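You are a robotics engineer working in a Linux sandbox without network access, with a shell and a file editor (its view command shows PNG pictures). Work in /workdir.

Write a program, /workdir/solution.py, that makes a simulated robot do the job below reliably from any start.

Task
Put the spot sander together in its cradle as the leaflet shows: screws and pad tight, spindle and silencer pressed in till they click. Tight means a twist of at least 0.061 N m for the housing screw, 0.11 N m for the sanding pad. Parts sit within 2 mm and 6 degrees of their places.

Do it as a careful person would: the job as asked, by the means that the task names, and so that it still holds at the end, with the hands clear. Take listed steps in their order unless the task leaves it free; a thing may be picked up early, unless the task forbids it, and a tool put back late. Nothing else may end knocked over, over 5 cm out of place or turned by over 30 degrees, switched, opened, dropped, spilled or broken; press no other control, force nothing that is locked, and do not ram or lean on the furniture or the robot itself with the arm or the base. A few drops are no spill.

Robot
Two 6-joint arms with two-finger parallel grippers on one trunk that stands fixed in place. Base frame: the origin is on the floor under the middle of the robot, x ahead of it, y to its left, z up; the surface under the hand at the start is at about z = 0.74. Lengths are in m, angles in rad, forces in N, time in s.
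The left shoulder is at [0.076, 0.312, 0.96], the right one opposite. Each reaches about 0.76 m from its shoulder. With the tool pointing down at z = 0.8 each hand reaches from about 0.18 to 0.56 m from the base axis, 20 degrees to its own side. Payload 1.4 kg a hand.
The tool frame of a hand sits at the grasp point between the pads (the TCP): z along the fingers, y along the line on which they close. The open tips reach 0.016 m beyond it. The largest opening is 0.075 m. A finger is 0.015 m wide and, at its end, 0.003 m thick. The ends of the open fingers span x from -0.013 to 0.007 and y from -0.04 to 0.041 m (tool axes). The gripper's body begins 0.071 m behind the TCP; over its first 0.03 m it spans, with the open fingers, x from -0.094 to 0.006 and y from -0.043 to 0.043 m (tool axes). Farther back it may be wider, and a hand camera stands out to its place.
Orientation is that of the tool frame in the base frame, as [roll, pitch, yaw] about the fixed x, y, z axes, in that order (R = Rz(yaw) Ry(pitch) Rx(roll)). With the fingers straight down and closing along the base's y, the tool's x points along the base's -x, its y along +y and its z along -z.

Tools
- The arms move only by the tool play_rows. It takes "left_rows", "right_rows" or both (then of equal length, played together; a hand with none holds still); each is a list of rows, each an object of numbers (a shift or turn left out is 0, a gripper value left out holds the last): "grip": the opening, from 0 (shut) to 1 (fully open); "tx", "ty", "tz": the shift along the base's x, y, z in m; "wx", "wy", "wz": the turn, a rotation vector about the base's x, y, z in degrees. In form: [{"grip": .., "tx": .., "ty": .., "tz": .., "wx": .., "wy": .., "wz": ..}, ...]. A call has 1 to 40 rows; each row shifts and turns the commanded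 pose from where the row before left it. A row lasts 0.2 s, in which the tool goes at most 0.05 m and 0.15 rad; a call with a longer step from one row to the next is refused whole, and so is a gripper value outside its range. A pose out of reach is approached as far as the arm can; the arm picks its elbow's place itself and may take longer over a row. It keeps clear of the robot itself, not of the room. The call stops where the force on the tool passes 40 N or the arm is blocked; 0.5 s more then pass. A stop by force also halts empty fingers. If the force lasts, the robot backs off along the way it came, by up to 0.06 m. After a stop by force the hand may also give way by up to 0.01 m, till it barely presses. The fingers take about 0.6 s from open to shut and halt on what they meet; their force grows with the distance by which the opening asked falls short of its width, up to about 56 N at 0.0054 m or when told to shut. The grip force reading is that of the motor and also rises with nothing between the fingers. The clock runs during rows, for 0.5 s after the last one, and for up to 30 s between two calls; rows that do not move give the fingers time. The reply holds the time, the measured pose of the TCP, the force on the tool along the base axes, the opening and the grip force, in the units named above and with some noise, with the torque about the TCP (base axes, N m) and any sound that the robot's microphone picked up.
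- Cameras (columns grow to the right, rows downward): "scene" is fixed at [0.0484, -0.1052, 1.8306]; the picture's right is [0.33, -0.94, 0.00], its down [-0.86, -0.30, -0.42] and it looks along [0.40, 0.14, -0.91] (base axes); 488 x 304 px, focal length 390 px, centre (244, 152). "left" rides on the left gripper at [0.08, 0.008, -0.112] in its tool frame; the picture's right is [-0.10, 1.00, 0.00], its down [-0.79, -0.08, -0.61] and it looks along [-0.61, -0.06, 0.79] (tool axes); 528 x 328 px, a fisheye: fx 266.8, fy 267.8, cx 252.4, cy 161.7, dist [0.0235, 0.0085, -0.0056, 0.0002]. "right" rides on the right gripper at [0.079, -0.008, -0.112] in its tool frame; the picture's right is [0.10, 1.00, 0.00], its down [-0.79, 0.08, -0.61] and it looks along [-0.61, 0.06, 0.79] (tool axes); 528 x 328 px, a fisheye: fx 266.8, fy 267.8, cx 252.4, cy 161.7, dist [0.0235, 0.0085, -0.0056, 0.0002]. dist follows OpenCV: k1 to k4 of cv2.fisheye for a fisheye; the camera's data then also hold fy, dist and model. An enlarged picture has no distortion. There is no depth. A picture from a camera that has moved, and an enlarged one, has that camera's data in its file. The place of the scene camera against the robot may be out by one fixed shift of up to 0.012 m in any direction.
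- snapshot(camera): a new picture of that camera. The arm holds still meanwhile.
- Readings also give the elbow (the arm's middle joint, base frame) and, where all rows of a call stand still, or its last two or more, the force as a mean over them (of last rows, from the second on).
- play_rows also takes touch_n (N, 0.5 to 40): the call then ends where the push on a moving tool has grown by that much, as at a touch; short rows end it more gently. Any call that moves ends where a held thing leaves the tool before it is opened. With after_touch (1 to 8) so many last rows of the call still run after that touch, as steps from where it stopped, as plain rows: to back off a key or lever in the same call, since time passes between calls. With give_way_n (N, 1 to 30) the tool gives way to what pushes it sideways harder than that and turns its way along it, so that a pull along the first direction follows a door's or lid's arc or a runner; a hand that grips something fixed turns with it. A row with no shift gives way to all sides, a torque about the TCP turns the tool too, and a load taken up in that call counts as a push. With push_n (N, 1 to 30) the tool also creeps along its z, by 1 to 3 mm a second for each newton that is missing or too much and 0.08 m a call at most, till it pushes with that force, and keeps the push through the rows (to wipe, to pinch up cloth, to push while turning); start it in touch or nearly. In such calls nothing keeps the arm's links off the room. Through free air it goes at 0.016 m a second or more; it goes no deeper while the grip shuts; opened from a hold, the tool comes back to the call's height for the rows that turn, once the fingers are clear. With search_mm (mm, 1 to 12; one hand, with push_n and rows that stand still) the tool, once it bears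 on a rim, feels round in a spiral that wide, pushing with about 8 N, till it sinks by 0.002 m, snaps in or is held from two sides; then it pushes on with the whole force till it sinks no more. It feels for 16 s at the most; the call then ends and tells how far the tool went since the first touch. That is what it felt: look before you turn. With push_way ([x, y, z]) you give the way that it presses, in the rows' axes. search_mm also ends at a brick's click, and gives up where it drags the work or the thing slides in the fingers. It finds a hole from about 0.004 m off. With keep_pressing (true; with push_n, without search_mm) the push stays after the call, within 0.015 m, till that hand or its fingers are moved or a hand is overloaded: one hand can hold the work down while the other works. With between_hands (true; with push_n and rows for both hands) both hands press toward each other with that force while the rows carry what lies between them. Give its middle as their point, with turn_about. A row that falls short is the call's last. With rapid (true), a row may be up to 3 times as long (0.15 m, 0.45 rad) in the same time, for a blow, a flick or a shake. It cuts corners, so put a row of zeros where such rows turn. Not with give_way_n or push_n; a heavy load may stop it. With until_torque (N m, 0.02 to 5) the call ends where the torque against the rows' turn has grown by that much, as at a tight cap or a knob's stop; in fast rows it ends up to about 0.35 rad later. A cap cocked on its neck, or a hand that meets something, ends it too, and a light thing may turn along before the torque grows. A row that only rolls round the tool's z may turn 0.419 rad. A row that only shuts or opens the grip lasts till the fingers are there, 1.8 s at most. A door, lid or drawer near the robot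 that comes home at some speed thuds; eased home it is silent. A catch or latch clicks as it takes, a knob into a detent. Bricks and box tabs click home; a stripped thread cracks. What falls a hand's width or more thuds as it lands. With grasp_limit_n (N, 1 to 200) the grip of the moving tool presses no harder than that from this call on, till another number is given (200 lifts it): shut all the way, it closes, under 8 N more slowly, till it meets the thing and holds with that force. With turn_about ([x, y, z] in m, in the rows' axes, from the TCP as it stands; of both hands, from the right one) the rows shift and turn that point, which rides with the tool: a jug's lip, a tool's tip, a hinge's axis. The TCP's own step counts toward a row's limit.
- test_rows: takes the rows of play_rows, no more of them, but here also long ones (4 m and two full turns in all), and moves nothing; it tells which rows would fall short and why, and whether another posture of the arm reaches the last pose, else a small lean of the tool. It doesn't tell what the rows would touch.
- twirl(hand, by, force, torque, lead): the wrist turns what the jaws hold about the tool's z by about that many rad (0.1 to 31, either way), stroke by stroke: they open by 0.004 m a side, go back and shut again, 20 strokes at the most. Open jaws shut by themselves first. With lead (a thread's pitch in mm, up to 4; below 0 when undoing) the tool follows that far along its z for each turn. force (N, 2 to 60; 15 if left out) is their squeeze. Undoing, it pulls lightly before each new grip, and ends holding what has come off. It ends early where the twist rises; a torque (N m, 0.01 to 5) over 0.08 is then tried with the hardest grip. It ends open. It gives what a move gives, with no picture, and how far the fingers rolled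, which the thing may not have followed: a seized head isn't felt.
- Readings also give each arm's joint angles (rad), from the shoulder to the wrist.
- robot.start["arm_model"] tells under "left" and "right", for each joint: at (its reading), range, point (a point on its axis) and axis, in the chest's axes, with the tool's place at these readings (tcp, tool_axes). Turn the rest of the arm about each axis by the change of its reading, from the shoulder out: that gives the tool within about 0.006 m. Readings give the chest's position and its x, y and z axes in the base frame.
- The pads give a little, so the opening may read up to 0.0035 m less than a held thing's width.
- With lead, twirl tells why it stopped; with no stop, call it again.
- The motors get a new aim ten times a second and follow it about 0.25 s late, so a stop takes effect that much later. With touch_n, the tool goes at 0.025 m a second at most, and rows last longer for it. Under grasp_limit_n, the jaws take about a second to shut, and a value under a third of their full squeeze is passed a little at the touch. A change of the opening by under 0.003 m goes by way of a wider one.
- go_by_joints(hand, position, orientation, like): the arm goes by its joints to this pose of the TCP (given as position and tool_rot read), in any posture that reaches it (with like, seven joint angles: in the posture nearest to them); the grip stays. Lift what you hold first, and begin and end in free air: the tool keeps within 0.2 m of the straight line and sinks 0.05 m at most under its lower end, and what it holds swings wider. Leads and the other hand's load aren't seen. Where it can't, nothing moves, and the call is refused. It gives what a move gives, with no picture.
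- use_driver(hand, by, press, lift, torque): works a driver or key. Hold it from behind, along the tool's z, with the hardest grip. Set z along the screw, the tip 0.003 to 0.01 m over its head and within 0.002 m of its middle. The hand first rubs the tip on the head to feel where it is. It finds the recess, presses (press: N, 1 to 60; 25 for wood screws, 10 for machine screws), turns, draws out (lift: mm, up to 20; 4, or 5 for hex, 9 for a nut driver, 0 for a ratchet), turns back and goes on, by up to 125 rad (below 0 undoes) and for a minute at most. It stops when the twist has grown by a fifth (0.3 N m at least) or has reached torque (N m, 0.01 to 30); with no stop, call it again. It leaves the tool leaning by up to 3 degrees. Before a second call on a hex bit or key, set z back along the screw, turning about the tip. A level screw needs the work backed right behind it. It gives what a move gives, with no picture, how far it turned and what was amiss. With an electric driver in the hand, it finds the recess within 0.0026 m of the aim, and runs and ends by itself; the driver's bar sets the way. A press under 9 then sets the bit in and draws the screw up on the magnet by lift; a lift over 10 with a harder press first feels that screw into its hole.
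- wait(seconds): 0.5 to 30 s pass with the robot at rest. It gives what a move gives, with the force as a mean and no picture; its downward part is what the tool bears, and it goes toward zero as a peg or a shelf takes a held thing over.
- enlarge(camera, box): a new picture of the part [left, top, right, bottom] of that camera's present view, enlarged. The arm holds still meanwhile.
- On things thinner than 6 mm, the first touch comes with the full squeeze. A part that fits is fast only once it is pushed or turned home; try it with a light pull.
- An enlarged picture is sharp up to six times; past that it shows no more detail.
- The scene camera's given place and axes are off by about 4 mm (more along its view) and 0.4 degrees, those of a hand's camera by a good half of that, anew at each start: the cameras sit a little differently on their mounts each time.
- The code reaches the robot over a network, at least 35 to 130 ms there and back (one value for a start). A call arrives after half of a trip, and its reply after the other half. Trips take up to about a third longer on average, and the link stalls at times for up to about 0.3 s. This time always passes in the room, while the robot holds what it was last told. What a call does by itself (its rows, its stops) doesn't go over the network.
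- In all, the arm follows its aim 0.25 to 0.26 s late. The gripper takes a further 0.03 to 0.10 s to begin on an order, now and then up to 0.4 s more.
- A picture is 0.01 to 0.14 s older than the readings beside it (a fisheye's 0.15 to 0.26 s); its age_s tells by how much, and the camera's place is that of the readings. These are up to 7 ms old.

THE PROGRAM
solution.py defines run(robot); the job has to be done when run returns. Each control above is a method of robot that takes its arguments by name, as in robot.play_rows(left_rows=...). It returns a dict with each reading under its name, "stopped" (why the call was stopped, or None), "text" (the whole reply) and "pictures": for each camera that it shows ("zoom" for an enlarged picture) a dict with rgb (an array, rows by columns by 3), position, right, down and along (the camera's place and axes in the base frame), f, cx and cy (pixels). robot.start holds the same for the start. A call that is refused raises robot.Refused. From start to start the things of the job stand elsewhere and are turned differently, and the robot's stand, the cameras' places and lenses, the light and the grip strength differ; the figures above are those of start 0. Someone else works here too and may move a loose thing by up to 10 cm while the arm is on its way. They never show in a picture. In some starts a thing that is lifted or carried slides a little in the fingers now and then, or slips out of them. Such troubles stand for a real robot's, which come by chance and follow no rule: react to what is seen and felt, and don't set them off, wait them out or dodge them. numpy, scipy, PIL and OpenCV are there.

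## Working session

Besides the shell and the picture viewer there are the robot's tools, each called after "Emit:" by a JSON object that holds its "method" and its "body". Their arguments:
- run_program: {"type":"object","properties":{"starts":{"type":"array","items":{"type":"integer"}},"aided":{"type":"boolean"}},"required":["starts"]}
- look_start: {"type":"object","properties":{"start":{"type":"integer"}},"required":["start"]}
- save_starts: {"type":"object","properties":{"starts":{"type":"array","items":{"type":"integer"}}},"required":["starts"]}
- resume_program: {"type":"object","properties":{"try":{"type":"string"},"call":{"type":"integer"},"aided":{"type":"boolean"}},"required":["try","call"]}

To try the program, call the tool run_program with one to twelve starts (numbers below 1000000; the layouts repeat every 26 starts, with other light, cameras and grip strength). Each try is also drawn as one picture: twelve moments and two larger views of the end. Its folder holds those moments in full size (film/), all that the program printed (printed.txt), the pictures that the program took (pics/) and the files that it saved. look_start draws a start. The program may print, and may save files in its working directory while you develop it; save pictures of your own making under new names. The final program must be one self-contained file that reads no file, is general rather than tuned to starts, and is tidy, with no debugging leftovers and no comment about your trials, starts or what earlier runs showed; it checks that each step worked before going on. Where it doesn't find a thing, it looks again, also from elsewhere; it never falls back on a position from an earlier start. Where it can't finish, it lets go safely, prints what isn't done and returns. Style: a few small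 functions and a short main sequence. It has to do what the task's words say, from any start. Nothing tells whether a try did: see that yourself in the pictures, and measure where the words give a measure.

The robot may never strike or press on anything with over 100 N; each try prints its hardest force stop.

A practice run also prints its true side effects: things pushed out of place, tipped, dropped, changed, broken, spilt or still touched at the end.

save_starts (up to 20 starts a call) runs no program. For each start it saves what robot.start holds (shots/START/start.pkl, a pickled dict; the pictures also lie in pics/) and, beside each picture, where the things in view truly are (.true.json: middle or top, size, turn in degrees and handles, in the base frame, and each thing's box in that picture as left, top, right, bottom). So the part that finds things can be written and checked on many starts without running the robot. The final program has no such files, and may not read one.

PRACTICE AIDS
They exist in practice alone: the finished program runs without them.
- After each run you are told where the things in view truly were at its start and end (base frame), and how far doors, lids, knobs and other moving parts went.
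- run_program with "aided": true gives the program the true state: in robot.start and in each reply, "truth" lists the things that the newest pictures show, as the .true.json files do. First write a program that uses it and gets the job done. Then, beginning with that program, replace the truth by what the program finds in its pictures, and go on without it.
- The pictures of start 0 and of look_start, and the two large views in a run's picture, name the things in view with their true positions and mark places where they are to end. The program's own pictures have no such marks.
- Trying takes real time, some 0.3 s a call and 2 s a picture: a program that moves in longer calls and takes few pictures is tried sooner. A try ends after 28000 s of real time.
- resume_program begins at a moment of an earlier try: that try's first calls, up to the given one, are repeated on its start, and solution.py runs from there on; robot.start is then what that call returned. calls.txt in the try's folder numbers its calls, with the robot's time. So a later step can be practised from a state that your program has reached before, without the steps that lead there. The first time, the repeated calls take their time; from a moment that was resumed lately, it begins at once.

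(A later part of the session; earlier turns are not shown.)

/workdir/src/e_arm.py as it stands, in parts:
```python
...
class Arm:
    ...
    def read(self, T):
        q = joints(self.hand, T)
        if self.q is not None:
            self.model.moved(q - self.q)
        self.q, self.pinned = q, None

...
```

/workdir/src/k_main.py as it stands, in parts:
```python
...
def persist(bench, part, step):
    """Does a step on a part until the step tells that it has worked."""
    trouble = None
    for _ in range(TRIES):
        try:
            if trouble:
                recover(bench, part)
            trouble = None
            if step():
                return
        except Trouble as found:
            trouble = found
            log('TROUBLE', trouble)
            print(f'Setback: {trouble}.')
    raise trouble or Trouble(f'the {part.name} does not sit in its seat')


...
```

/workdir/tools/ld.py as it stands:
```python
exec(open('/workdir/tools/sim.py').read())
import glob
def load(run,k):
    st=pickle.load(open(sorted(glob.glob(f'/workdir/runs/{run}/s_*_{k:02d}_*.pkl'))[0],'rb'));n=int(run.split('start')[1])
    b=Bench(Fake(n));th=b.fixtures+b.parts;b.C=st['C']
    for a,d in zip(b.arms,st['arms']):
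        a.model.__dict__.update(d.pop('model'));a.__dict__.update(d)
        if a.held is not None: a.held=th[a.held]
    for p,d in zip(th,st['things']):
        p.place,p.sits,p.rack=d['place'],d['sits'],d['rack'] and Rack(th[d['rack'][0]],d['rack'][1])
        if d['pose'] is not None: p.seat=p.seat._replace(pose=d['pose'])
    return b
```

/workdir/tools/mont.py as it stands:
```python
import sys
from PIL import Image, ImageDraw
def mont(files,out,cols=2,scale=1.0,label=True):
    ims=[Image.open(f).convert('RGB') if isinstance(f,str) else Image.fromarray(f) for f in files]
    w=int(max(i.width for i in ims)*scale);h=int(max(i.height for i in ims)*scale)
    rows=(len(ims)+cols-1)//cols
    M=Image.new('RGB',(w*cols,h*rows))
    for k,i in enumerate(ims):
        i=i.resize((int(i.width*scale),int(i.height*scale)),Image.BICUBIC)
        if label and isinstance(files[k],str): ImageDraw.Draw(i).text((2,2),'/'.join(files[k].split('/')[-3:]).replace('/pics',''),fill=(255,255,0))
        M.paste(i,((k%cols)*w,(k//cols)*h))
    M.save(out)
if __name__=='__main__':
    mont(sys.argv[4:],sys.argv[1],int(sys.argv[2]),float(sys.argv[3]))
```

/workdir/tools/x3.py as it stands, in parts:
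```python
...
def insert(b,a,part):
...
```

View /workdir/v/a.png

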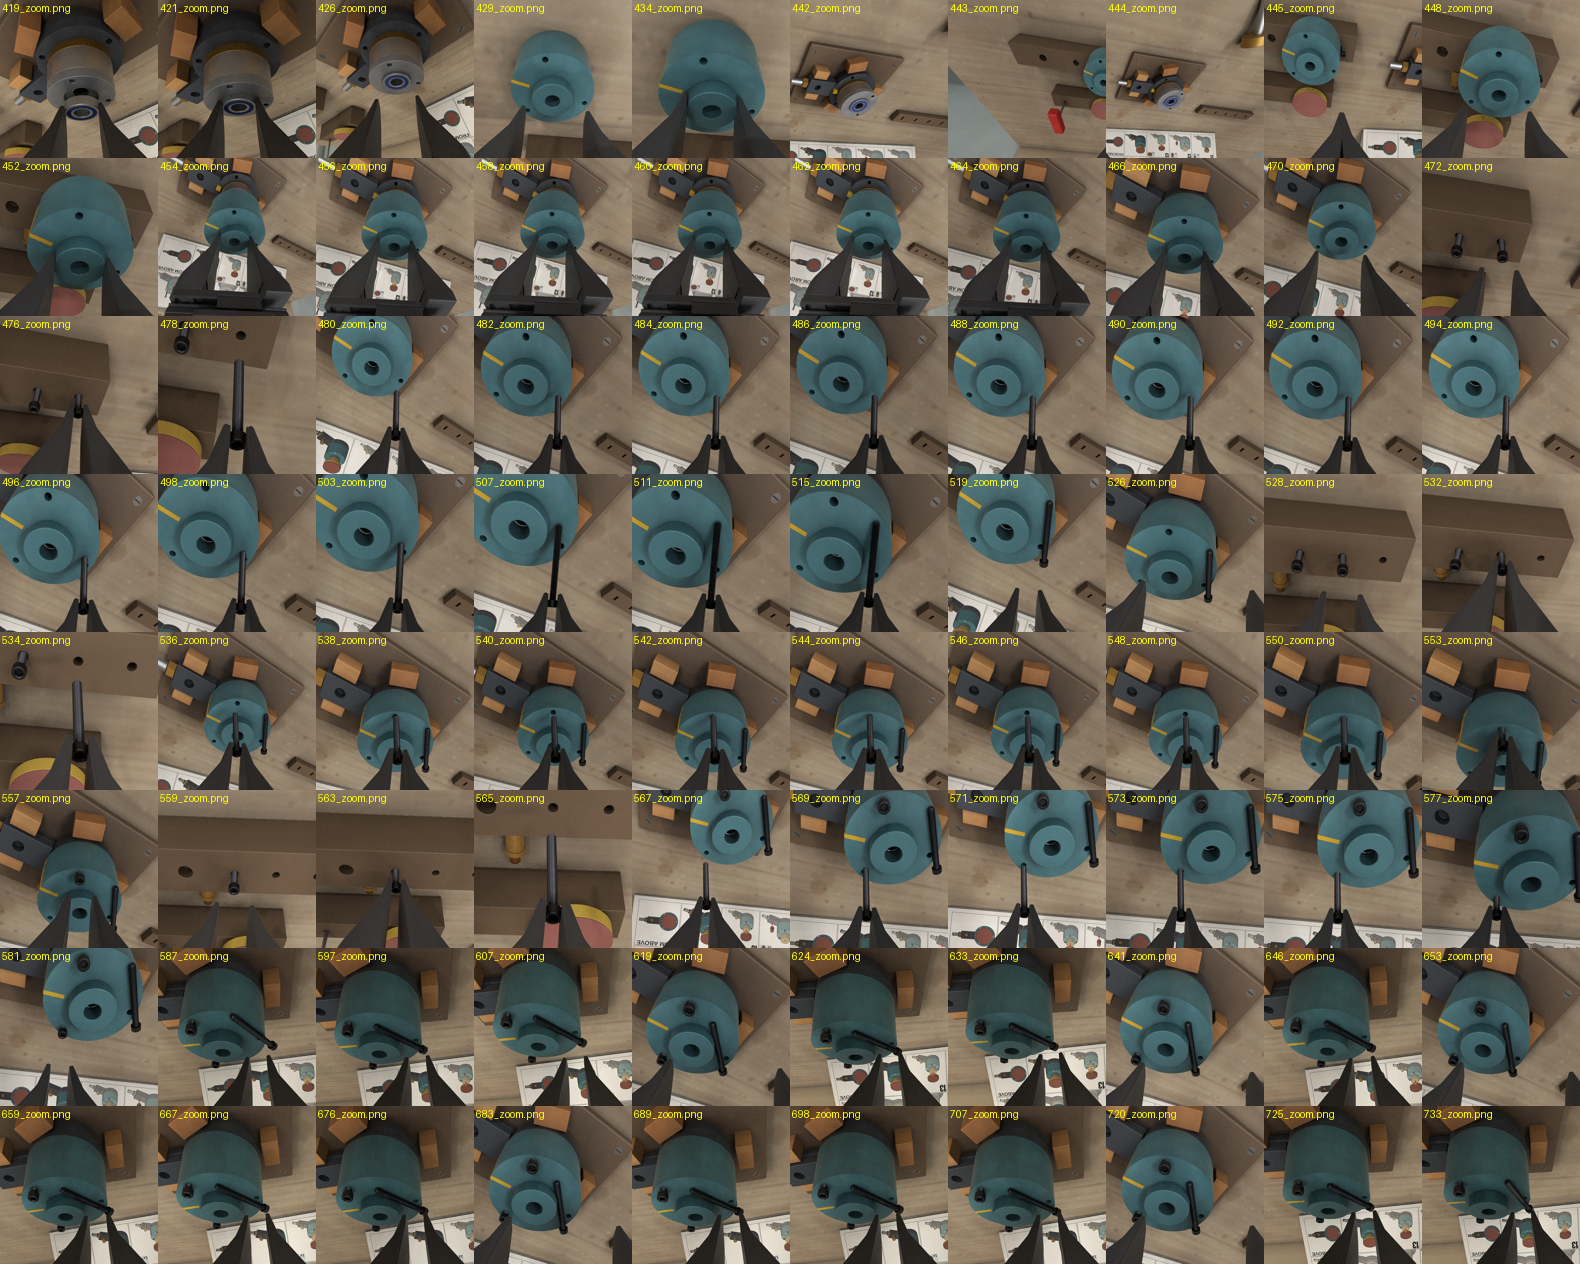

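```bash
cd /workdir; for d in runs/02[2-9]_start*; do f=$d/log.txt; [ -f $f ] && s=$(grep -h "TROUBLE" $f | sed 's/.*TROUBLE//' | tr '\n' ';') || s=$(grep Setback $d/printed.txt | sed 's/Setback: //' | tr '\n' ';'); [ -n "$s" ] && echo "$(basename $d): ${s:0:260}"; done; grep -h "slipped" runs/01*/log.txt runs/02[01]*/log.txt | head
```

```text
022_start0:  the fingers missed the first bearing; the vane does not show in the fingers; the vane does not show in the fingers; the vane does not show in the fingers; the vane does not show in the fingers;
022_start1:  the cylinder slipped out of the fingers; the vane does not show in the fingers; the vane does not show in the fingers; the vane does not show in the fingers; the vane does not show in the fingers; the vane does not show in the fingers;
022_start11:  no hand can take the bronze plate to its seat; not to be seen: bronze plate;
022_start17:  the vane does not show in the fingers;
022_start2:  the vane does not show in the fingers; the vane does not show in the fingers; the vane does not show in the fingers; the vane does not show in the fingers; the vane does not show in the fingers;
022_start3:  the rotor slipped out of the fingers; the rotor is not where it was; the hand does not get to the rotor; the hand does not get to the cylinder; the vane does not show in the fingers; the vane does not show in the fingers;
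022_start4:  the vane does not show in the fingers; the vane does not show in the fingers; the vane does not show in the fingers; the vane does not show in the fingers; the vane does not show in the fingers;
022_start5:  the first bearing is not where it was;
022_start6:  no hand can take the bronze plate to its seat; the vane is not where it was; the vane is not where it was; the vane is not where it was; the vane is not where it was; the vane is not where it was;
022_start7:  the rotor does not show in its seat; the cylinder is not where it was;
023_start0:  no hand can take the vane to its seat; no hand can take the vane to its seat; no hand can take the vane to its seat; the vane does not go in; the fingers missed the vane;
023_start1:  the cylinder slipped out of the fingers; the grey plate slipped out of the fingers; not to be seen: grey plate; not to be seen: grey plate; not to be seen: grey plate;
023_start10:  the bronze plate is not where it was; the screw does not come tight; the left arm was stopped on its way; the left arm was stopped on its way; the left arm was stopped on its way; the right arm was stopped on its way; the right arm was stopped on its way; the
023_start11:  no hand can take the bronze plate to its seat; not to be seen: bronze plate; not to be seen: bronze plate; not to be seen: bronze plate;
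023_start19:  the hand does not get to the spindle;
023_start2:  the second bearing does not go in; the housing is not where it was; the cradle is out of sight; the right arm was stopped on its way; the right arm was stopped on its way; the cradle is out of sight; the right arm was stopped on its way; the right arm was sto
023_start3:  the fingers missed the second bearing;
023_start4:  the second bearing does not go in; the second bearing does not go in; the cradle is out of sight; the right arm was stopped on its way; the cradle is out of sight; the right arm was stopped on its way; the screw is not where it was; the screw is not where it 
023_start5:  the bronze plate is not where it was; the vane is not where it was; the vane is not where it was; the vane is not where it was; the vane is not where it was; the screw does not stand in its thread; the screw does not come tight; the screw does not stand in it
023_start6:  the left arm refused a move: row 1 steps farther than a row can; nothing moved; the left arm was stopped on its way; the left arm was stopped on its way; the left arm was stopped on its way; the left arm was stopped on its way;
023_start7:  the screw does not show in the fingers; the screw does not go in; the left arm was stopped on its way; the hand does not get to the spindle; the hand does not get to the spindle; the hand does not get to the spindle;
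023_start8:  the screw does not come tight; the left arm was stopped on its way; the left arm was stopped on its way; the left arm was stopped on its way; the right arm was stopped on its way; the spindle is not where it was; the right arm was stopped on its way; the spin
024_start1:  the grey plate is not where it was;
024_start11:  the second bearing does not go in;
024_start16:  the spindle is not where it was; the left arm does not get there; the left arm does not get there; the left arm does not get there; the left arm does not get there;
024_start17:  the second bearing does not go in; the second bearing does not go in; the fingers miss the screw; the screw is not where it was; the fingers miss the screw; the fingers miss the pad; the fingers miss the pad; the fingers miss the pad;
024_start18:  the first bearing does not go in; the grey plate is not where it was; the screw does not stand in its thread;
024_start3:  the vane slipped out of the fingers; the fingers missed the second bearing;
024_start5:  the bronze plate is not where it was; the screw does not stand in its thread; the screw does not stand in its thread; the screw does not stand in its thread; the screw does not stand in its thread; the screw does not stand in its thread; the right arm does no
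024_start6:  the second bearing does not go in;
024_start7:  the screw does not go in; the screw does not go in; the right arm does not get there; the right arm does not get there; the right arm does not get there; the left arm was stopped on its way; the left arm was stopped on its way; the left arm was stopped on its
025_start10:  the grey plate is not where it was;
025_start15:  the fingers miss the screw; the fingers miss the screw;
025_start16:  the first bearing is not where it was;
025_start17:  the fingers missed the vane; the housing is not where it was; the spindle is not where it was;
025_start19:  the cradle is out of sight; the vane does not go in; the vane does not go in; the vane does not go in; the vane does not go in; the vane does not go in; the vane does not go in; the vane does not go in; the vane does not go in;
025_start2:  the second bearing does not go in; the second bearing does not go in; the second bearing does not go in;
025_start9:  the first bearing slipped out of the fingers; the pad slipped out of the fingers;
028_start25:  the fingers missed the first bearing;
029_start48: the bronze plate is not where it was.;the pad slipped out of the fingers.;
029_start49: the fingers missed the second bearing.;the housing is not where it was.;
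029_start50: the cylinder is not where it was.;
029_start51: the fingers missed the first bearing.;
029_start53: the fingers missed the second bearing.;
029_start54: the first bearing slipped out of the fingers.;the fingers missed the first bearing.;the first bearing slipped out of the fingers.;the first bearing slipped out of the fingers.;
029_start55: the fingers missed the bronze plate.;the grey plate does not go in.;
029_start58: the rotor is not where it was.;
029_start67: the grey plate slipped out of the fingers.;
029_start73: the cylinder is not where it was.;the housing slipped out of the fingers.;the screw does not show in its seat.;the fingers miss the screw.;the screw does not stand in its thread.;the screw does not stand in its thread.;the screw does not stand in its thread.;t
```

```bash
cd /workdir/runs/029_start73/pics; python3 - <<'E'
from PIL import Image
import sys
sys.path.insert(0,'/workdir/tools')
from mont import mont
import numpy as np
mont([f'{n:03d}_zoom.png' for n in (482,490,492,494,496,498,503,507,511,519,526,528)],'/workdir/v/a.png',4,0.75)
E
sed -n 450,480p ../calls.txt
```

```text
450 690.2 s enlarge
451 693.2 s play_rows
452 693.3 s enlarge
453 696.3 s play_rows
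454 696.4 s enlarge
455 698.4 s play_rows
456 703.8 s play_rows
457 706.3 s play_rows
458 706.4 s enlarge
459 708.2 s play_rows
460 713.6 s play_rows
461 715.8 s play_rows
462 715.9 s enlarge
463 717.5 s play_rows
464 722.9 s play_rows
465 724.8 s play_rows
466 724.9 s enlarge
467 726.2 s play_rows
468 731.7 s play_rows
469 733.1 s play_rows
470 733.2 s enlarge
471 734.4 s play_rows
472 735.2 s play_rows
473 737.0 s play_rows
474 737.1 s enlarge
475 738.6 s play_rows
476 741.5 s play_rows
477 742.9 s play_rows
478 745.0 s play_rows
479 746.2 s play_rows
480 746.3 s enlarge
```

View /workdir/v/a.png

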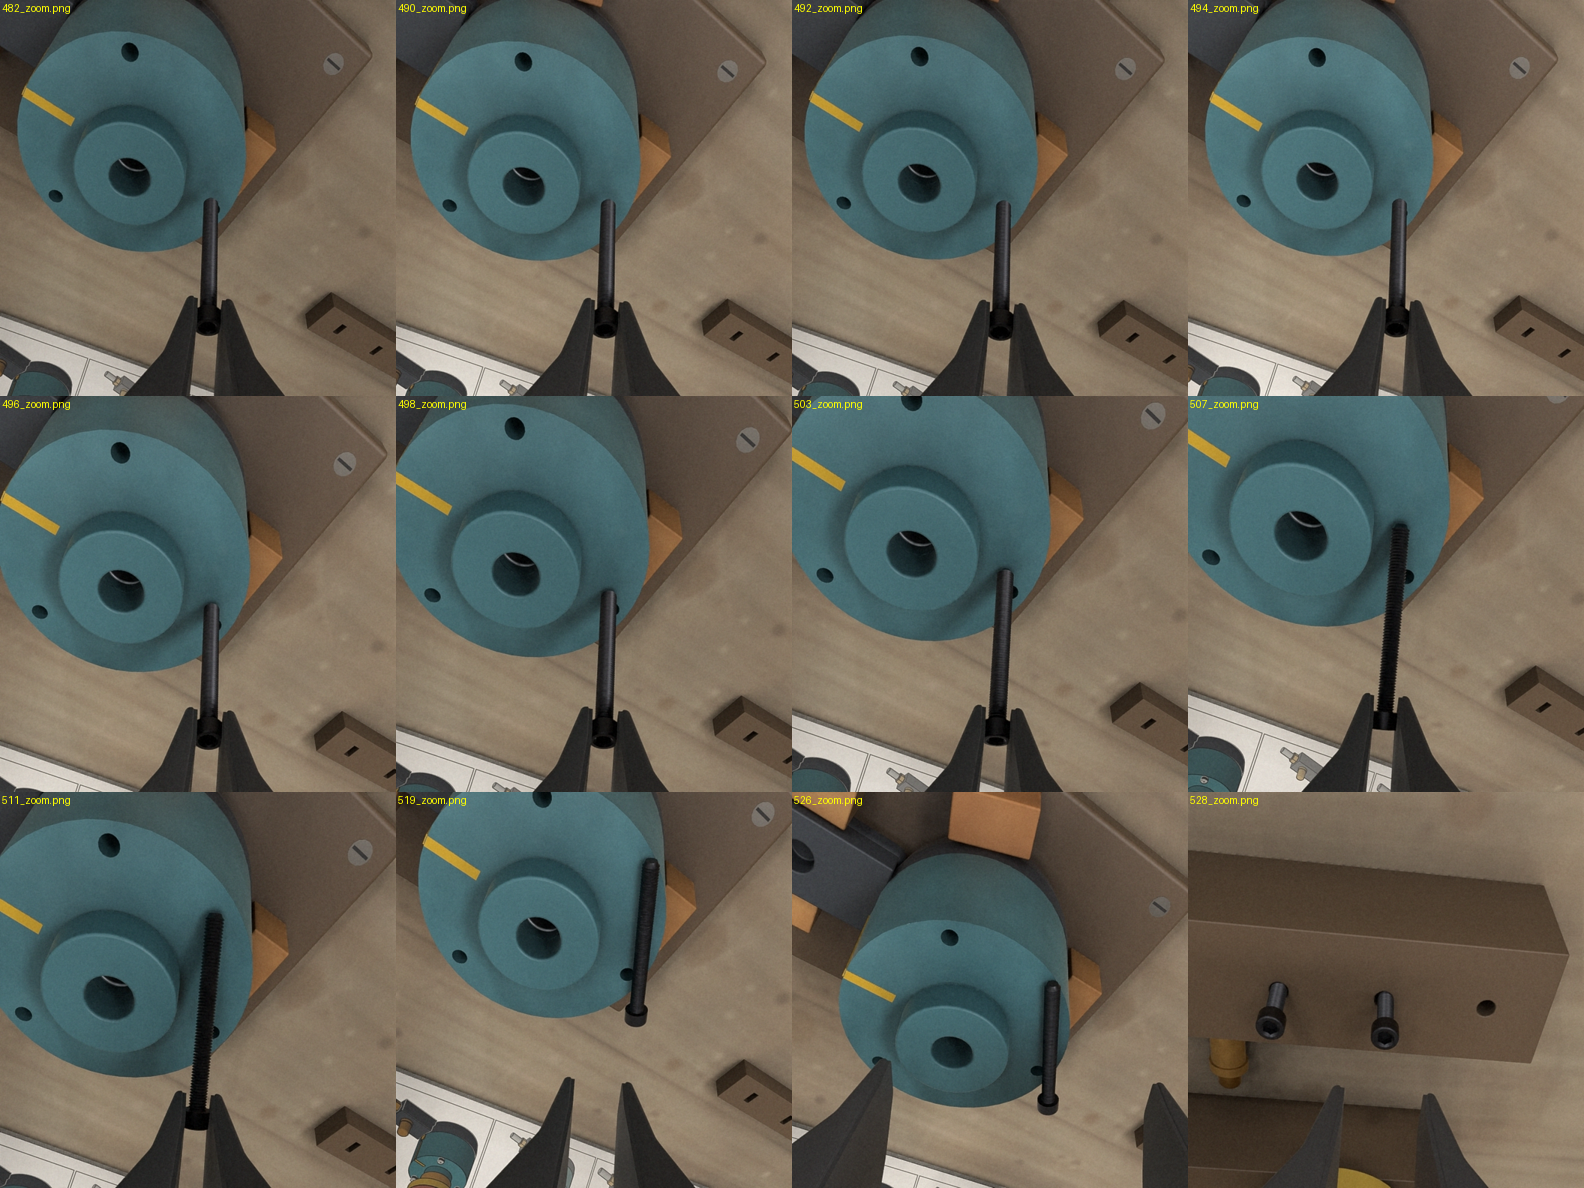

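```bash
cd /workdir; cat tools/an24.py | head -40; cat tools/x10.py; for s in 0 4 8; do f=runs/025_start$s/log.txt; [ -f $f ] && grep -E "screw down|hard|onto 56|yaw|TRUE" $f | cut -c1-170 | head -70; done | head -120
```

```text
exec(open('/workdir/tools/ld.py').read())
log=lambda *a:None
for run in sys.argv[1:]:
    b=load(run,4);o=[]
    for v in b.vanes:
        arm,grasp,ease=best_grasp(b,v)
        if ease==-np.inf: o.append('NONE');break
        arm.held,arm.in_hand,v.rack=v,inv(grasp),None;arm.planned=arm.in_hand
        choose_seat(b,arm,np.array([slot@flat(yaw=a) for slot in b.free_slots() for a in(0,np.pi)]))
        t=rotor_turn(b,arm);w=rotor_way(b,arm,t)
        o.append(f'{arm.hand[0]} {ease:.2f} t{t/DEG:.0f} s{arm.slack(w).min():.2f} e{b.seat_ease(arm,v,shifted(w,-v.seat.stop*UP)).min():.1f}')
        b.rotor.sits=b.rotor.sits@flat(yaw=t);v.sits=v.seat.pose;arm.held=None
    print(run,b.C[:2].round(2),' | '.join(o),'end',round(wrap(yaw_of(b.rotor.T)-yaw_of(b.rotor.goal),72*DEG)/DEG),flush=True)
run=guarded(job)
TRIES=5;LIMIT=6300
B=[None]
def before(b,k):
    global TRIES
    B[0]=b
    if k>=21: TRIES=3
def yaw_now(part):
    b=B[0]
    if b.C is None: return ''
    xs=[x for x in Rec.truth if x['name']==('sanding pad' if part.shape is PAD else 'housing screw')]
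    x=min(xs,key=lambda x:np.linalg.norm((x['centre']-b.C-part.goal[:3,3])[:2]),default=None)
    return x and f"YAW {x['yaw']} z {(x['centre'][2]-.74)*1e3:.1f}"
_quick,_firm,_height=quick_stroke,firm_stroke,height_of
def quick_stroke(arm,part,poses):
    r=_quick(arm,part,poses)
    if part.turns_left<1.5 or part.turns_left>6: log('      q',yaw_now(part),'left',part.turns_left)
    return r
def height_of(bench,arm,part):
    r=_height(bench,arm,part);log('      h',yaw_now(part));return r
def firm_stroke(arm,part,poses,test):
    if part.shape is SCREW:
        v=([2,7,16,17,9,12,14,15,4,8,10,19].index(start_no(None))+B[0].screws.index(part))%4
        part.seat=part.seat._replace(thread=part.seat.thread._replace(press=(5,0,5,9)[v]));log('      variant',v)
        if v==2: return _slow(arm,part,poses,test)
    return _firm(arm,part,poses,test)
def _slow(arm,part,poses,test):
    if test: return _firm(arm,part,poses,test)
    stopped=arm.move([q+arm.strain(q,-5*UP) for q in arm.aims_along(poses)[[*range(1,len(poses)),-1]]])
    log('   hard',turn_so_far(arm,poses)/DEG,test,stopped[30:60],'w %.1f'%(arm.width*1e3))
    return turn_so_far(arm,poses),False
73    TRUE ball bearing [ 0. -0. 39.] 80.0 0
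93    TRUE bronze end plate [ 1. -0. 42.] -89.0 0
113    TRUE slotted rotor [ 1. -0. 55.] 126.0 0
136    TRUE motor cylinder [ 0. -0. 56.] -90.0 0
156    TRUE rotor vane [-6. 11. 56.] -54.0 0
181    TRUE rotor vane [  8. -10.  56.] -56.0 0
181    TRUE rotor vane [ 2. 14. 56.] -92.0 0
203    TRUE rotor vane [-11.   4.  56.] -20.0 0
203    TRUE rotor vane [  8. -10.  56.] -56.0 0
203    TRUE rotor vane [ 2. 14. 56.] -92.0 0
229    TRUE rotor vane [13. -3. 56.] -19.0 0
229    TRUE rotor vane [-7. 12. 56.] -51.0 0
229    TRUE rotor vane [  1. -13.  56.] -86.0 0
229    TRUE rotor vane [ 8. 11. 56.] -121.0 0
259    TRUE rotor vane [-11.  -4.  56.] 16.0 0
259    TRUE rotor vane [13. -3. 56.] -18.0 0
259    TRUE rotor vane [-7. 11. 56.] -52.0 0
259    TRUE rotor vane [  1. -13.  56.] -88.0 0
259    TRUE rotor vane [ 9. 11. 56.] -122.0 0
288    TRUE bronze end plate [ 1. -0. 42.] -90.0 0
288    TRUE grey end plate [ 0.  1. 70.] -91.0 0
337    TRUE ball bearing [ 1.  1. 73.] 56.0 0
337    TRUE ball bearing [ 0. -0. 39.] 80.0 0
379    TRUE motor housing [ 0. -0. 66.] -90.0 0
406    TRUE housing screw [ 1. 33. 64.] -66.0 0
429    TRUE housing screw [ 1. 33. 64.] -66.0 0
429    TRUE housing screw [-28. -16.  64.] -61.0 0
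451    TRUE housing screw [ 1. 33. 64.] -66.0 0
451    TRUE housing screw [-28. -16.  64.] -61.0 0
451    TRUE housing screw [ 29. -16.  64.] -66.0 0
451 ##### screw down screw left 100 lean 30.0
495    hard 96.0 False  the held thing left the tool; w 0.0 [1.81 3.08 4.31]
504    onto 56 [-0.1 -0.7 4.4 -0.2 -0.1 0.0] w 6.1 height -0.5
505    hard 96.0 False  w 6.8 [-0.99 -0.84  2.14]
513    onto 56 [-0.1 -0.1 4.1 -0.2 -0.3 -0.0] w 6.1 height -0.6
514    hard 92.0 False  the held thing left the tool; w 0.0 [-0.35  4.46  3.21]
522    onto 56 [-0.1 -0.9 4.4 -0.2 -0.3 0.0] w 6.5 height -0.7
523    hard 96.0 False  the held thing left the tool; w 0.0 [-0.65  4.33  3.33]
531    onto 56 [0.3 -1.1 5.0 -0.1 -0.0 -0.1] w 6.8 height -0.7
532    hard 16.0 True the torque grew by the amount  w 6.1 [-1.09 -1.86  4.81]
540    onto 56 [0.7 -1.4 4.3 -0.2 -0.4 0.2] w 6.8 height -0.7
541    hard 16.0 True the torque grew by the amount  w 6.1 [-0.23 -2.1   4.56]
544    TRUE housing screw [ 1. 32. 59.] -161.0 0
544    TRUE housing screw [-28. -17.  64.] -61.0 0
544    TRUE housing screw [ 29. -17.  64.] -66.0 0
544 ##### screw down screw right 168 lean 30.0
590    hard 60.0 False : the held thing left the tool w 0.0 [2.21 1.3  9.71]
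598    onto 56 [0.8 -0.3 3.1 0.1 -0.2 0.0] w 6.8 height -1.0
599    hard 40.0 False : the held thing left the tool w 0.0 [ 4.55  0.99 11.16]
608    onto 56 [0.1 -0.4 2.8 -0.1 -0.1 -0.1] w 6.8 height -0.7
609    hard 52.0 False : the held thing left the tool w 0.0 [ 3.44  1.13 11.34]
617    onto 56 [0.6 0.1 2.9 0.2 -0.1 -0.2] w 6.8 height -0.9
618    hard 48.0 False : the held thing left the tool w 0.0 [ 3.43  0.54 10.33]
627    onto 56 [0.8 -0.0 3.1 0.2 -0.2 0.0] w 6.8 height -0.9
628    hard 56.0 False : the held thing left the tool w 0.0 [ 3.63  2.14 10.62]
636    onto 56 [0.4 0.8 3.0 0.3 -0.3 -0.0] w 6.8 height -0.9
637    hard 116.0 False  w 6.1 [-1.95  0.65  4.69]
645    onto 56 [0.2 -0.1 3.4 -0.0 -0.1 0.1] w 6.5 height -0.8
646    hard 0.0 True  the torque grew by the amount w 6.5 [0.16 0.16 3.43]
654    onto 56 [0.4 -0.0 3.0 0.0 -0.1 0.2] w 6.5 height -0.8
655    hard 0.0 True  the torque grew by the amount w 6.5 [0.24 0.04 3.29]
658    TRUE housing screw [ 1. 33. 59.] -161.0 0
658    TRUE housing screw [-28. -15.  59.] -149.0 0
658    TRUE housing screw [ 29. -16.  64.] -66.0 0
658 ##### screw down screw right 56 lean 30.0
720    hard 52.0 False  w 6.1
728    onto 56 [1.0 -1.0 4.9 0.1 -0.1 0.2] w 6.1 height -0.4
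729    hard 8.0 False  the held thing left the tool; w 0.0
737    onto 56 [0.1 -0.2 4.6 -0.0 -0.2 0.0] w 6.5 height -0.4
738    hard 28.0 False  the held thing left the tool; w 0.0
66    TRUE ball bearing [-76. -11.   4.] -56.0 0
66    TRUE ball bearing [ 0. -0. 39.] 113.0 0
89    TRUE bronze end plate [ 0. -0. 42.] -90.0 0
105    TRUE slotted rotor [ 1. -0. 55.] -18.0 0
133    TRUE motor cylinder [ 0. -0. 56.] -90.0 0
155    TRUE rotor vane [-7. 10. 56.] -53.0 0
181    TRUE rotor vane [13. -4. 56.] -16.0 0
181    TRUE rotor vane [-8. 10. 56.] -53.0 0
209    TRUE rotor vane [-11.  -5.  56.] 19.0 0
209    TRUE rotor vane [13. -4. 56.] -16.0 0
209    TRUE rotor vane [-7. 10. 56.] -52.0 0
235    TRUE rotor vane [  6. -12.  56.] -59.0 0
235    TRUE rotor vane [-10. -11.  56.] 45.0 0
235    TRUE rotor vane [13.  3. 56.] 12.0 0
235    TRUE rotor vane [-14.   4.  56.] -23.0 0
269    TRUE rotor vane [-7. 10. 56.] -57.0 0
269    TRUE rotor vane [13. -5. 56.] -24.0 0
269    TRUE rotor vane [ -1. -16.  56.] 80.0 0
269    TRUE rotor vane [ 8. 10. 56.] 49.0 0
269    TRUE rotor vane [-15.  -5.  56.] 9.0 0
292    TRUE bronze end plate [ 0. -1. 42.] -89.0 0
292    TRUE grey end plate [-1. -1. 70.] -89.0 0
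312    TRUE ball bearing [ 0. -0. 73.] -27.0 0
312    TRUE ball bearing [-1. -0. 39.] 114.0 0
334    TRUE motor housing [-1. -1. 66.] -89.0 0
359    TRUE housing screw [-1. 32. 64.] -61.0 0
386    TRUE housing screw [-1. 32. 64.] -61.0 0
386    TRUE housing screw [-29. -17.  64.] -65.0 0
414    TRUE housing screw [-1. 32. 64.] -61.0 0
414    TRUE housing screw [-29. -17.  64.] -65.0 0
414    TRUE housing screw [ 28. -16.  64.] -61.0 0
414 ##### screw down screw left 108 lean 30.0
457    hard 104.0 False  w 6.7 [ 1.3  -1.9   3.29]
465    onto 56 [-0.2 -0.6 4.4 -0.0 0.0 -0.2] w 6.9 height -0.1
466    hard 104.0 False  w 6.1 [ 1.64 -0.52  3.5 ]
474    onto 56 [0.2 -0.6 4.1 -0.1 -0.1 0.0] w 6.5 height 0.1
475    hard 104.0 False  w 6.5 [ 1.99 -0.48  3.13]
483    onto 56 [0.5 -1.0 4.6 -0.4 -0.2 0.0] w 6.1 height -0.0
484    hard 0.0 True the torque grew by the amount  w 6.1 [-0.27 -1.6   4.71]
492    onto 56 [-0.9 -0.1 4.5 -0.2 -0.0 0.1] w 5.9 height 0.5
493    hard 16.0 True the held thing left the tool;  w 0.0 [ 3.02 -1.47 12.37]
502    onto 56 [0.6 -1.2 4.9 -0.1 -0.2 0.0] w 6.1 height 0.7
503    hard 0.0 True the torque grew by the amount  w 6.1 [-0.57 -1.84  4.79]
506    TRUE housing screw [ 0. 31. 59.] 157.0 0
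506    TRUE housing screw [-28. -18.  64.] -67.0 0
506    TRUE housing screw [ 28. -18.  64.] -62.0 0
506 ##### screw down screw right 168 lean 30.0
541    hard 112.0 False : the held thing left the tool w 0.0
549    onto 56 [0.9 0.6 2.7 0.1 -0.4 -0.1] w 6.7 height -0.2
550    hard 96.0 False : the held thing left the tool w 0.0
```

```bash
cd /workdir; ls runs | grep 025; cat src/f_plan.py
```

```text
025_start10
025_start12
025_start14
025_start15
025_start16
025_start17
025_start19
025_start2
025_start4
025_start7
025_start8
025_start9


# ---------------------------------------------------------------- parts, and the ways to hold them

LEANS = np.arange(-30, 55, 6) * DEG
HEADINGS = np.arange(0, 360, 4) * DEG


Hold = namedtuple('Hold', 'width low force')
Seat = namedtuple('Seat', 'mate pose depth stop clicks thread')
Thread = namedtuple('Thread', 'rest turns opening light hard press slide torque')
Rack = namedtuple('Rack', 'thing pose')


def hold(width, low, force=40):
    """A hold across a width, with the fingertips so far above the part's foot (mm), and its squeeze."""
    return Hold(width * MM, low * MM, force)


def seat(mate, pose, depth, stop=0, clicks=False, thread=None):
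    """A pose on a mate. The part enters a depth above it and is let go a stop above it (mm).

    On a thread it rests that high (m) at first, and so many turns with a light grip (N) run it down. A hard grip that
    bears down on it (N) then slides so far round it (rad), and last tests the torque.
    """
    return Seat(mate, pose, depth * MM, stop * MM, clicks, thread)


def lying(tilt, middle, height):
    """The rest of a long part that lies tilted that much, with the point that far up its axis at that height (mm)."""
    return pose(height * MM * UP, rot((0, tilt * DEG, 0))) @ flat(0, 0, -middle * MM)


def grasps_for(low, leans=LEANS, headings=HEADINGS, inset=0):
    """Tool poses in a part's frame, by lean and heading; the part's axis crosses the pads near their lowest corner."""
    def grasp(heading, lean):
        aside = 2.8 * MM * np.clip(lean / (25 * DEG), -1, 1)
        height = low + (5 * MM - abs(aside)) * abs(np.sin(lean))
        return tool(height * UP, heading, lean) @ flat(-0.55 * MM - aside, 0, inset - 0.016)
    return np.array([[grasp(heading, lean) for heading in headings] for lean in leans])


class Thing:
    """Something on the bench; it has a place once it has been found. It looks the same after a turn by its period
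    (0 if round), and may lie on the table in any of its rests."""

    def __init__(self, name, shape, period=0, place=None, rack=None, rests=(np.eye(4),)):
        self.name, self.shape, self.period, self.rests = name, shape, period * DEG, rests
        self.place, self.rack, self.home, self.sits = place, rack, rack, None
        self.group = [(shape, np.eye(4))]

    @property
    def T(self):
        if self.sits is not None:
            return self.seat.mate.T @ self.sits
        if self.rack:
            return None if self.rack.thing.T is None else self.rack.thing.T @ self.rack.pose
        return self.place

    goal = T


class Part(Thing):
    """A part of the sander. It lies loose or stands in a rack, until it sits on its mate; its weight is in N."""

    def __init__(self, name, shape, period, weight, hold, seat, play=(0.3, 0.5), rack=None, rests=(np.eye(4),), **ways):
        super().__init__(name, shape, period, None, rack, rests)
        self.weight, self.hold, self.seat = weight, hold, seat
        self.turns_left = seat.thread.turns if seat.thread else 0
        self.play = doubt((play[0], play[0], 0.1), (0.1, 0.1, play[1]))
        self.grasps = grasps_for(hold.low, **ways) if hold else None

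    @property
    def goal(self):
        mate = self.seat.mate
        return (mate.goal if mate.sits is None else mate.T) @ self.seat.pose

    def seats(self):
        """The poses on its mate that are as good as each other."""
        return np.array([self.seat.pose @ flat(yaw=a) for a in np.arange(0, 6.28, self.period or 4 * DEG)])

    def balls(self):
        """Balls that fill its round or boxed outline."""
        balls = []
        for s in self.shape.solids:
            r, z0, z1 = s[2:] if s.ndim == 1 else (self.shape.high[0], self.shape.low[2], self.shape.high[2])
            size = min(r, (z1 - z0) / 2, 4 * MM)
            for z in np.linspace(z0 + size, z1 - size, int((z1 - z0) / 0.008) + 1):
                for ring in {r - size, (r - size) / 2}:
                    balls += [(*polar(ring, a), z, size) for a in np.linspace(0, 360, int(ring / MM) + 1, endpoint=False)]
        return np.array(balls)


def clearance(poses, balls, obstacles, most=0.02, floor=-np.inf):
    """For each tool pose, how far the balls stay from the obstacles, up to `most`."""
    points, found = carry(poses, balls[:, :3]), np.full(len(poses), most)
    low, high = points.min(1), points.max(1)
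    for shape, T in obstacles:
        corners = carry(T, np.array(np.meshgrid(*zip(shape.low, shape.high))).reshape(3, -1).T)
        a, b = corners.min(0) - most, corners.max(0) + most
        if ((low < b + 0.04) & (high > a - 0.04)).all(1).any():
            i, j = np.nonzero(((points > a - balls[:, 3:]) & (points < b + balls[:, 3:])).all(2))
            np.minimum.at(found, i, shape.distance(carry(inv(T), points[i, j]), floor - T[2, 3]) - balls[j, 3])
    return found


def reach_ease(arm, tools, rise):
    """How easily the arm takes these tool poses, and the same a rise higher; minus infinity if it can't."""
    room = np.minimum(arm.slack(tools), arm.slack(shifted(tools, rise * UP)) + 0.02)
    q = arm.model.read_joints(tools)
    camera = carry(tools, [arm.lens[:3, 3]])[..., 0, 2]
    lean = np.arcsin(np.clip(-tools[..., 2, 0], -1, 1))
    roll = np.abs(tools[..., 2, 1])
    ease = np.minimum(room, 0.2) / 0.2 - 0.7 * np.abs(lean - 12 * DEG) - 0.1 * np.abs(q[..., 5]) - roll
    return np.where((room > 0.04) & (camera > 0.022) & (roll < 0.45), ease - 30 * np.maximum(0.035 - camera, 0), -np.inf)


def hold_ease(arm, tools, width, rise, obstacles, floor=-np.inf):
    """reach_ease, counting also how much room the hand has there and on its way up."""
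    ease = reach_ease(arm, tools, rise)
    tips = np.vstack([TIP_CORNERS + [0, side * (width + OPENING) / 2, 0] for side in (-1, 1)])
    ease[carry(tools, tips)[..., 2].min(-1) < 0] = -np.inf
    able, balls = ease > -np.inf, hand_balls(width + OPENING)
    if able.any():
        room = np.min([clearance(shifted(tools[able], up * UP), hand_balls(w), obstacles, 7 * MM, floor)
                       for up, w in ((0, width), (0, width + OPENING), (0.015, width + OPENING), (0.035, width + OPENING))], 0)
        over_table = carry(tools[able], balls[:, :3])[..., 2] - balls[:, 3] - 0.15 * (0.016 - balls[:, 2]).clip(0, 0.08)
        room = np.minimum(room, over_table[:, balls[:, 2] < -0.01].min(1))
        ease[able] += np.where(room > 0.3 * MM, 1.5 * np.sqrt(np.maximum(room, 0) / (7 * MM)) - 1.5, -np.inf)
    return ease


OPENING = 9 * MM


def any_turn(part, ease):
    """For each grasp, the best ease among the turns that leave the part looking the same."""
    steps = round(part.period / (2 * np.pi) * ease.shape[1]) or 1
    return np.max([np.roll(ease, k, 1) for k in range(0, ease.shape[1], steps)], 0)


def both(a, b):
    return np.minimum(a, b) + 0.2 * np.maximum(np.maximum(a, b), -9)


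# ---------------------------------------------------------------- ways through the air

def raised(arm, T, height):
    """T lifted to that height, and leant outward or drawn inward as far as the wrist or the elbow demands."""
    a, T = arm.bearing(T[:3, 3]), shifted(T, (height - T[2, 3]) * UP)
    inward = -np.array([np.cos(a), np.sin(a), 0])
    way = np.r_[0, 0, 0, 4 * np.cross(UP, inward)] if arm.model.read_joints(T)[3] > 1.35 else np.r_[inward, 0, 0, 0]
    poses = np.array([nudged(T, k * way) for k in np.arange(0, 0.2, 0.004)])
    return poses[np.argmax(np.minimum(arm.slack(poses), 0.05))]


def climb(arm, T, height):
    return [raised(arm, T, z) for z in np.linspace(T[2, 3], height, max(int((height - T[2, 3]) / 0.02 + 1.9), 0))[1:]]


def route(arm, goal, balls, obstacles):
    """The lowest way to the goal that keeps clear: the poses of its climb, and those of its descent."""
    best = (-np.inf, [], [goal])
    for height in (0, 0.07, 0.1, 0.13, 0.16, 0.19, 0.23):
        up, down = climb(arm, arm.T, height), climb(arm, goal, height)[::-1] + [goal]
        q = joints(arm.hand, shifted(np.array([arm.T] + up + down), -arm.model.base))
        poses = shifted(np.array([T for a, b in zip(q, q[1:]) for T in sweep(arm.hand, a, b, 0.012)]), arm.model.base)
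        poses = np.array([arm.T, *poses])
        room = clearance(poses, balls, obstacles)
        room = np.minimum(room, (carry(poses, balls[:, :3])[..., 2] - balls[:, 3]).min(1))
        gone = np.r_[0, np.cumsum(np.linalg.norm(np.diff(poses[:, :3, 3], axis=0), axis=1))]
        need = np.minimum(np.minimum(room[0] + 0.12 * gone, room[-1] + 0.12 * (gone[-1] - gone)) - 2.5 * MM, 0.015)
        best = max(best, ((room - need).min() - 0.002 * height, up, down), key=lambda way: way[0])
        if (room >= need).all():
            return up, down
    return best[1:]
```

```bash
cd /workdir; python3 - <<'E'
import re,glob
for f in sorted(glob.glob('runs/025_start*/log.txt')):
    L=open(f).read().splitlines();out=[];cur=None
    for l in L:
        if 'screw down' in l:
            cur=None
            if 'screw down screw' in l: cur=[f.split('/')[1][4:],' '.join(l.split()[5:7])];out.append(cur)
        elif cur is not None:
            if ' h YAW' in l:
                y=float(l.split()[3]);z=float(l.split()[5])
                if z<60.5: cur.append(f'd{(-65-y+40)%360-40:.0f}')
            elif 'variant' in l and not any(x.startswith('v') for x in cur): cur.append('v'+l.split()[-1])
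            elif ' hard ' in l:
                t=l.split();cur.append(f"[{float(t[2]):.0f}{'T' if t[3]=='True' else ''}{'L' if 'left the' in l else ''}{'!' if 'grew' in l else ''}]")
    for c in out: print(' '.join(c))
E
```

```text
start10 left 116 d67 d73 v2 [112] d155 [96L] d157 [92L] d156 [16T!] d157 [16T!] d156
start10 right 156 d97 v3 [92L] d96 [88L] d96 [96L] d105 [92L] d104 [8T!] d103 [8T!] d104
start10 left 52 d46 v0 [48] d51 [48] d63 [48] d66 [44] d67 [48] d73 [48] d74 [48] d119 [28T!] d121 [0T!] d120
start12 left 120 d79 d79 v1 [80L] d79 [84L] d80 [116] d155 [88L] d155 [12T!] d154 [12T!] d154
start12 right 160 d48 v2 [68L] d78 [12L] d78 [20L] d78 d79 [8L] d78 d78 [28L] d78 d79 d78 [28L] d78 [60L] d129 [16L] d128 [0L] d128 [20L] d128 d128 d128 [64L] d136 d135 [0T!] d135 [0T!] d135
start12 left 44 d31 v3 [40] d46 [40] d58 [40] d58 [40] d62 [40] d63 [40] d77 [40] d79 [40] d79 [0T!] d78 [0T!] d78
start14 left 104 d53 d71 v2 [92L] d91 [96L] d92 [32L] d88 [36L] d88 [96L] d89 [88] d90 [88L] d89 [12T!] d90 [12T!] d90
start14 right 168 d102 v3 [100L] d102 [96L] d103 [112L] d120 [28T!] d120 [28T!] d121
start14 right 52 d30 v0 [48] d46 [48] d93 [28L] d93 [48] d93 [48] d93 [48] d93 [48] d93 [0T!] d94 [0T!] d94
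start15 right 80 d43 v3 [76] d100 [76] d124 d124 d123
start15 right 76 d123 v3 [72] d131 d130 d130
start15 right 76 d129 v3 [72] d130 [72] d141 d141 [72] d154 [72] d161 [72] d167 d167 [8T!] d168 [8T!] d168
start15 right 168 d47 v0 [104L] d48 [104L] d52 [100L] d90 [0T!] d91 [4T!] d96
start15 right 96 d40 v1 [88] d65 [88] d79 [88] d79 [88] d79 [24T!] d79 [32T!] d78 [28T!] d83 [20T!] d83
start16 left 124 d45 d48 v2 [116] d87 [80L] d87 [116] d148 [8T!] d148 [8T!] d148
start16 right 168 d44 v3 [96L] d46 [108L] d54 [48] d55 [64L] d55 [24T!] d56 [24T!] d56
start16 left 52 d190 d25 v0 [24L] d31 [48] d46 [48] d48 [44] d53 [48] d53 [48] d53 [44] d58 [24T!] d58 [24T!] d58
start17 left 124 d50 d56 v3 [104L] d96 [96L] d96 [92L] d96 [96L] d97 [16T!] d97 [16T!] d97
start17 right 168 d45 v0 [96L] d43 [100L] d46 [100L] d48 [100L] d48 [20T!] d48 d48 [16T!] d50
start17 left 64 d39 v1 [60] d47 [60] d59 [60] d61 [56] d64 [60] d66 [60] d66 [4T!] d66 [0T!] d66
start2 left 112 d45 v0 [108] d56 [108] d123 [108] d123 [4T!] d126 [0T!] d127
start2 right 164 d49 v1 [84L] d43 [68L] d59 [64L] d62 [56L] d62 [60L] d62 [0T!] d61 [4T!] d61
start2 left 52 d47 v2 [48] d49 [48] d82 [48] d82 [48] d82 [48] d82 [48] d121 [48] d121 [0T!] d120 [28T!] d120
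start4 left 100 d52 v0 [96L] d81 [96] d83 [92L] d97 [96L] d97 [16T!] d97 [16T!] d96
start4 right 168 d54 d54 v1 [60L] d56 [40L] d53 [52L] d59 [48L] d60 [56L] d62 [116] d84 [0T!] d84 [0T!] d84
start4 right 56 d56 v2 [52] d92 [8L] d91 [28L] d93 [28L] d92 [52] d93 [28L] d93 [52] d94 [52] d144 [0T!] d143 [0T!] d143
start7 left 92 d56 v1 [88] d59 [88] d61 [88] d63 [88] d65 [0T!] d64 [4T!] d64
start7 left 120 d63 d63 v2 [64L] d73 [76L] d93 [108L] d124 [64L] d128 [28T!] d128 [28T!] d127
start7 left 64 d52 v3 [60] d54 [60] d56 [60] d78 [60] d81 [60] d81 [0T!] d81 [0T!] d81
start8 left 108 d47 v1 [104] d50 [104] d66 [104] d135 [0T!] d135 [16TL] d135 [0T!] d138
start8 right 168 d72 v2 [112L] d104 [96L] d107 [88L] d106 [80L] d147 [0T!] d150 [4T!] d153
start8 right 52 d45 v3 [48] d46 [48] d61 [48] d61 [48] d61 [48] d63 [48] d99 [48] d109 [0T!] d108 [4T!] d108
start9 left 120 d112 v0 [116] d113 [68L] d116 [80L] d115 [80L] d115 [4T!] d115 [0T!] d115
start9 right 156 d59 v1 [56L] d63 [52L] d64 [64L] d79 [60L] d80 [56L] d79 [68L] d80 [16T!] d97 [16T!] d113
start9 left 44 d43 d60 v2 [36] d65 [40] d80 [40] d80 d80 [40] d118 [40] d118 [40] d118 [40] d118 [40] d118 [16T!] d118 [20T!] d120
```

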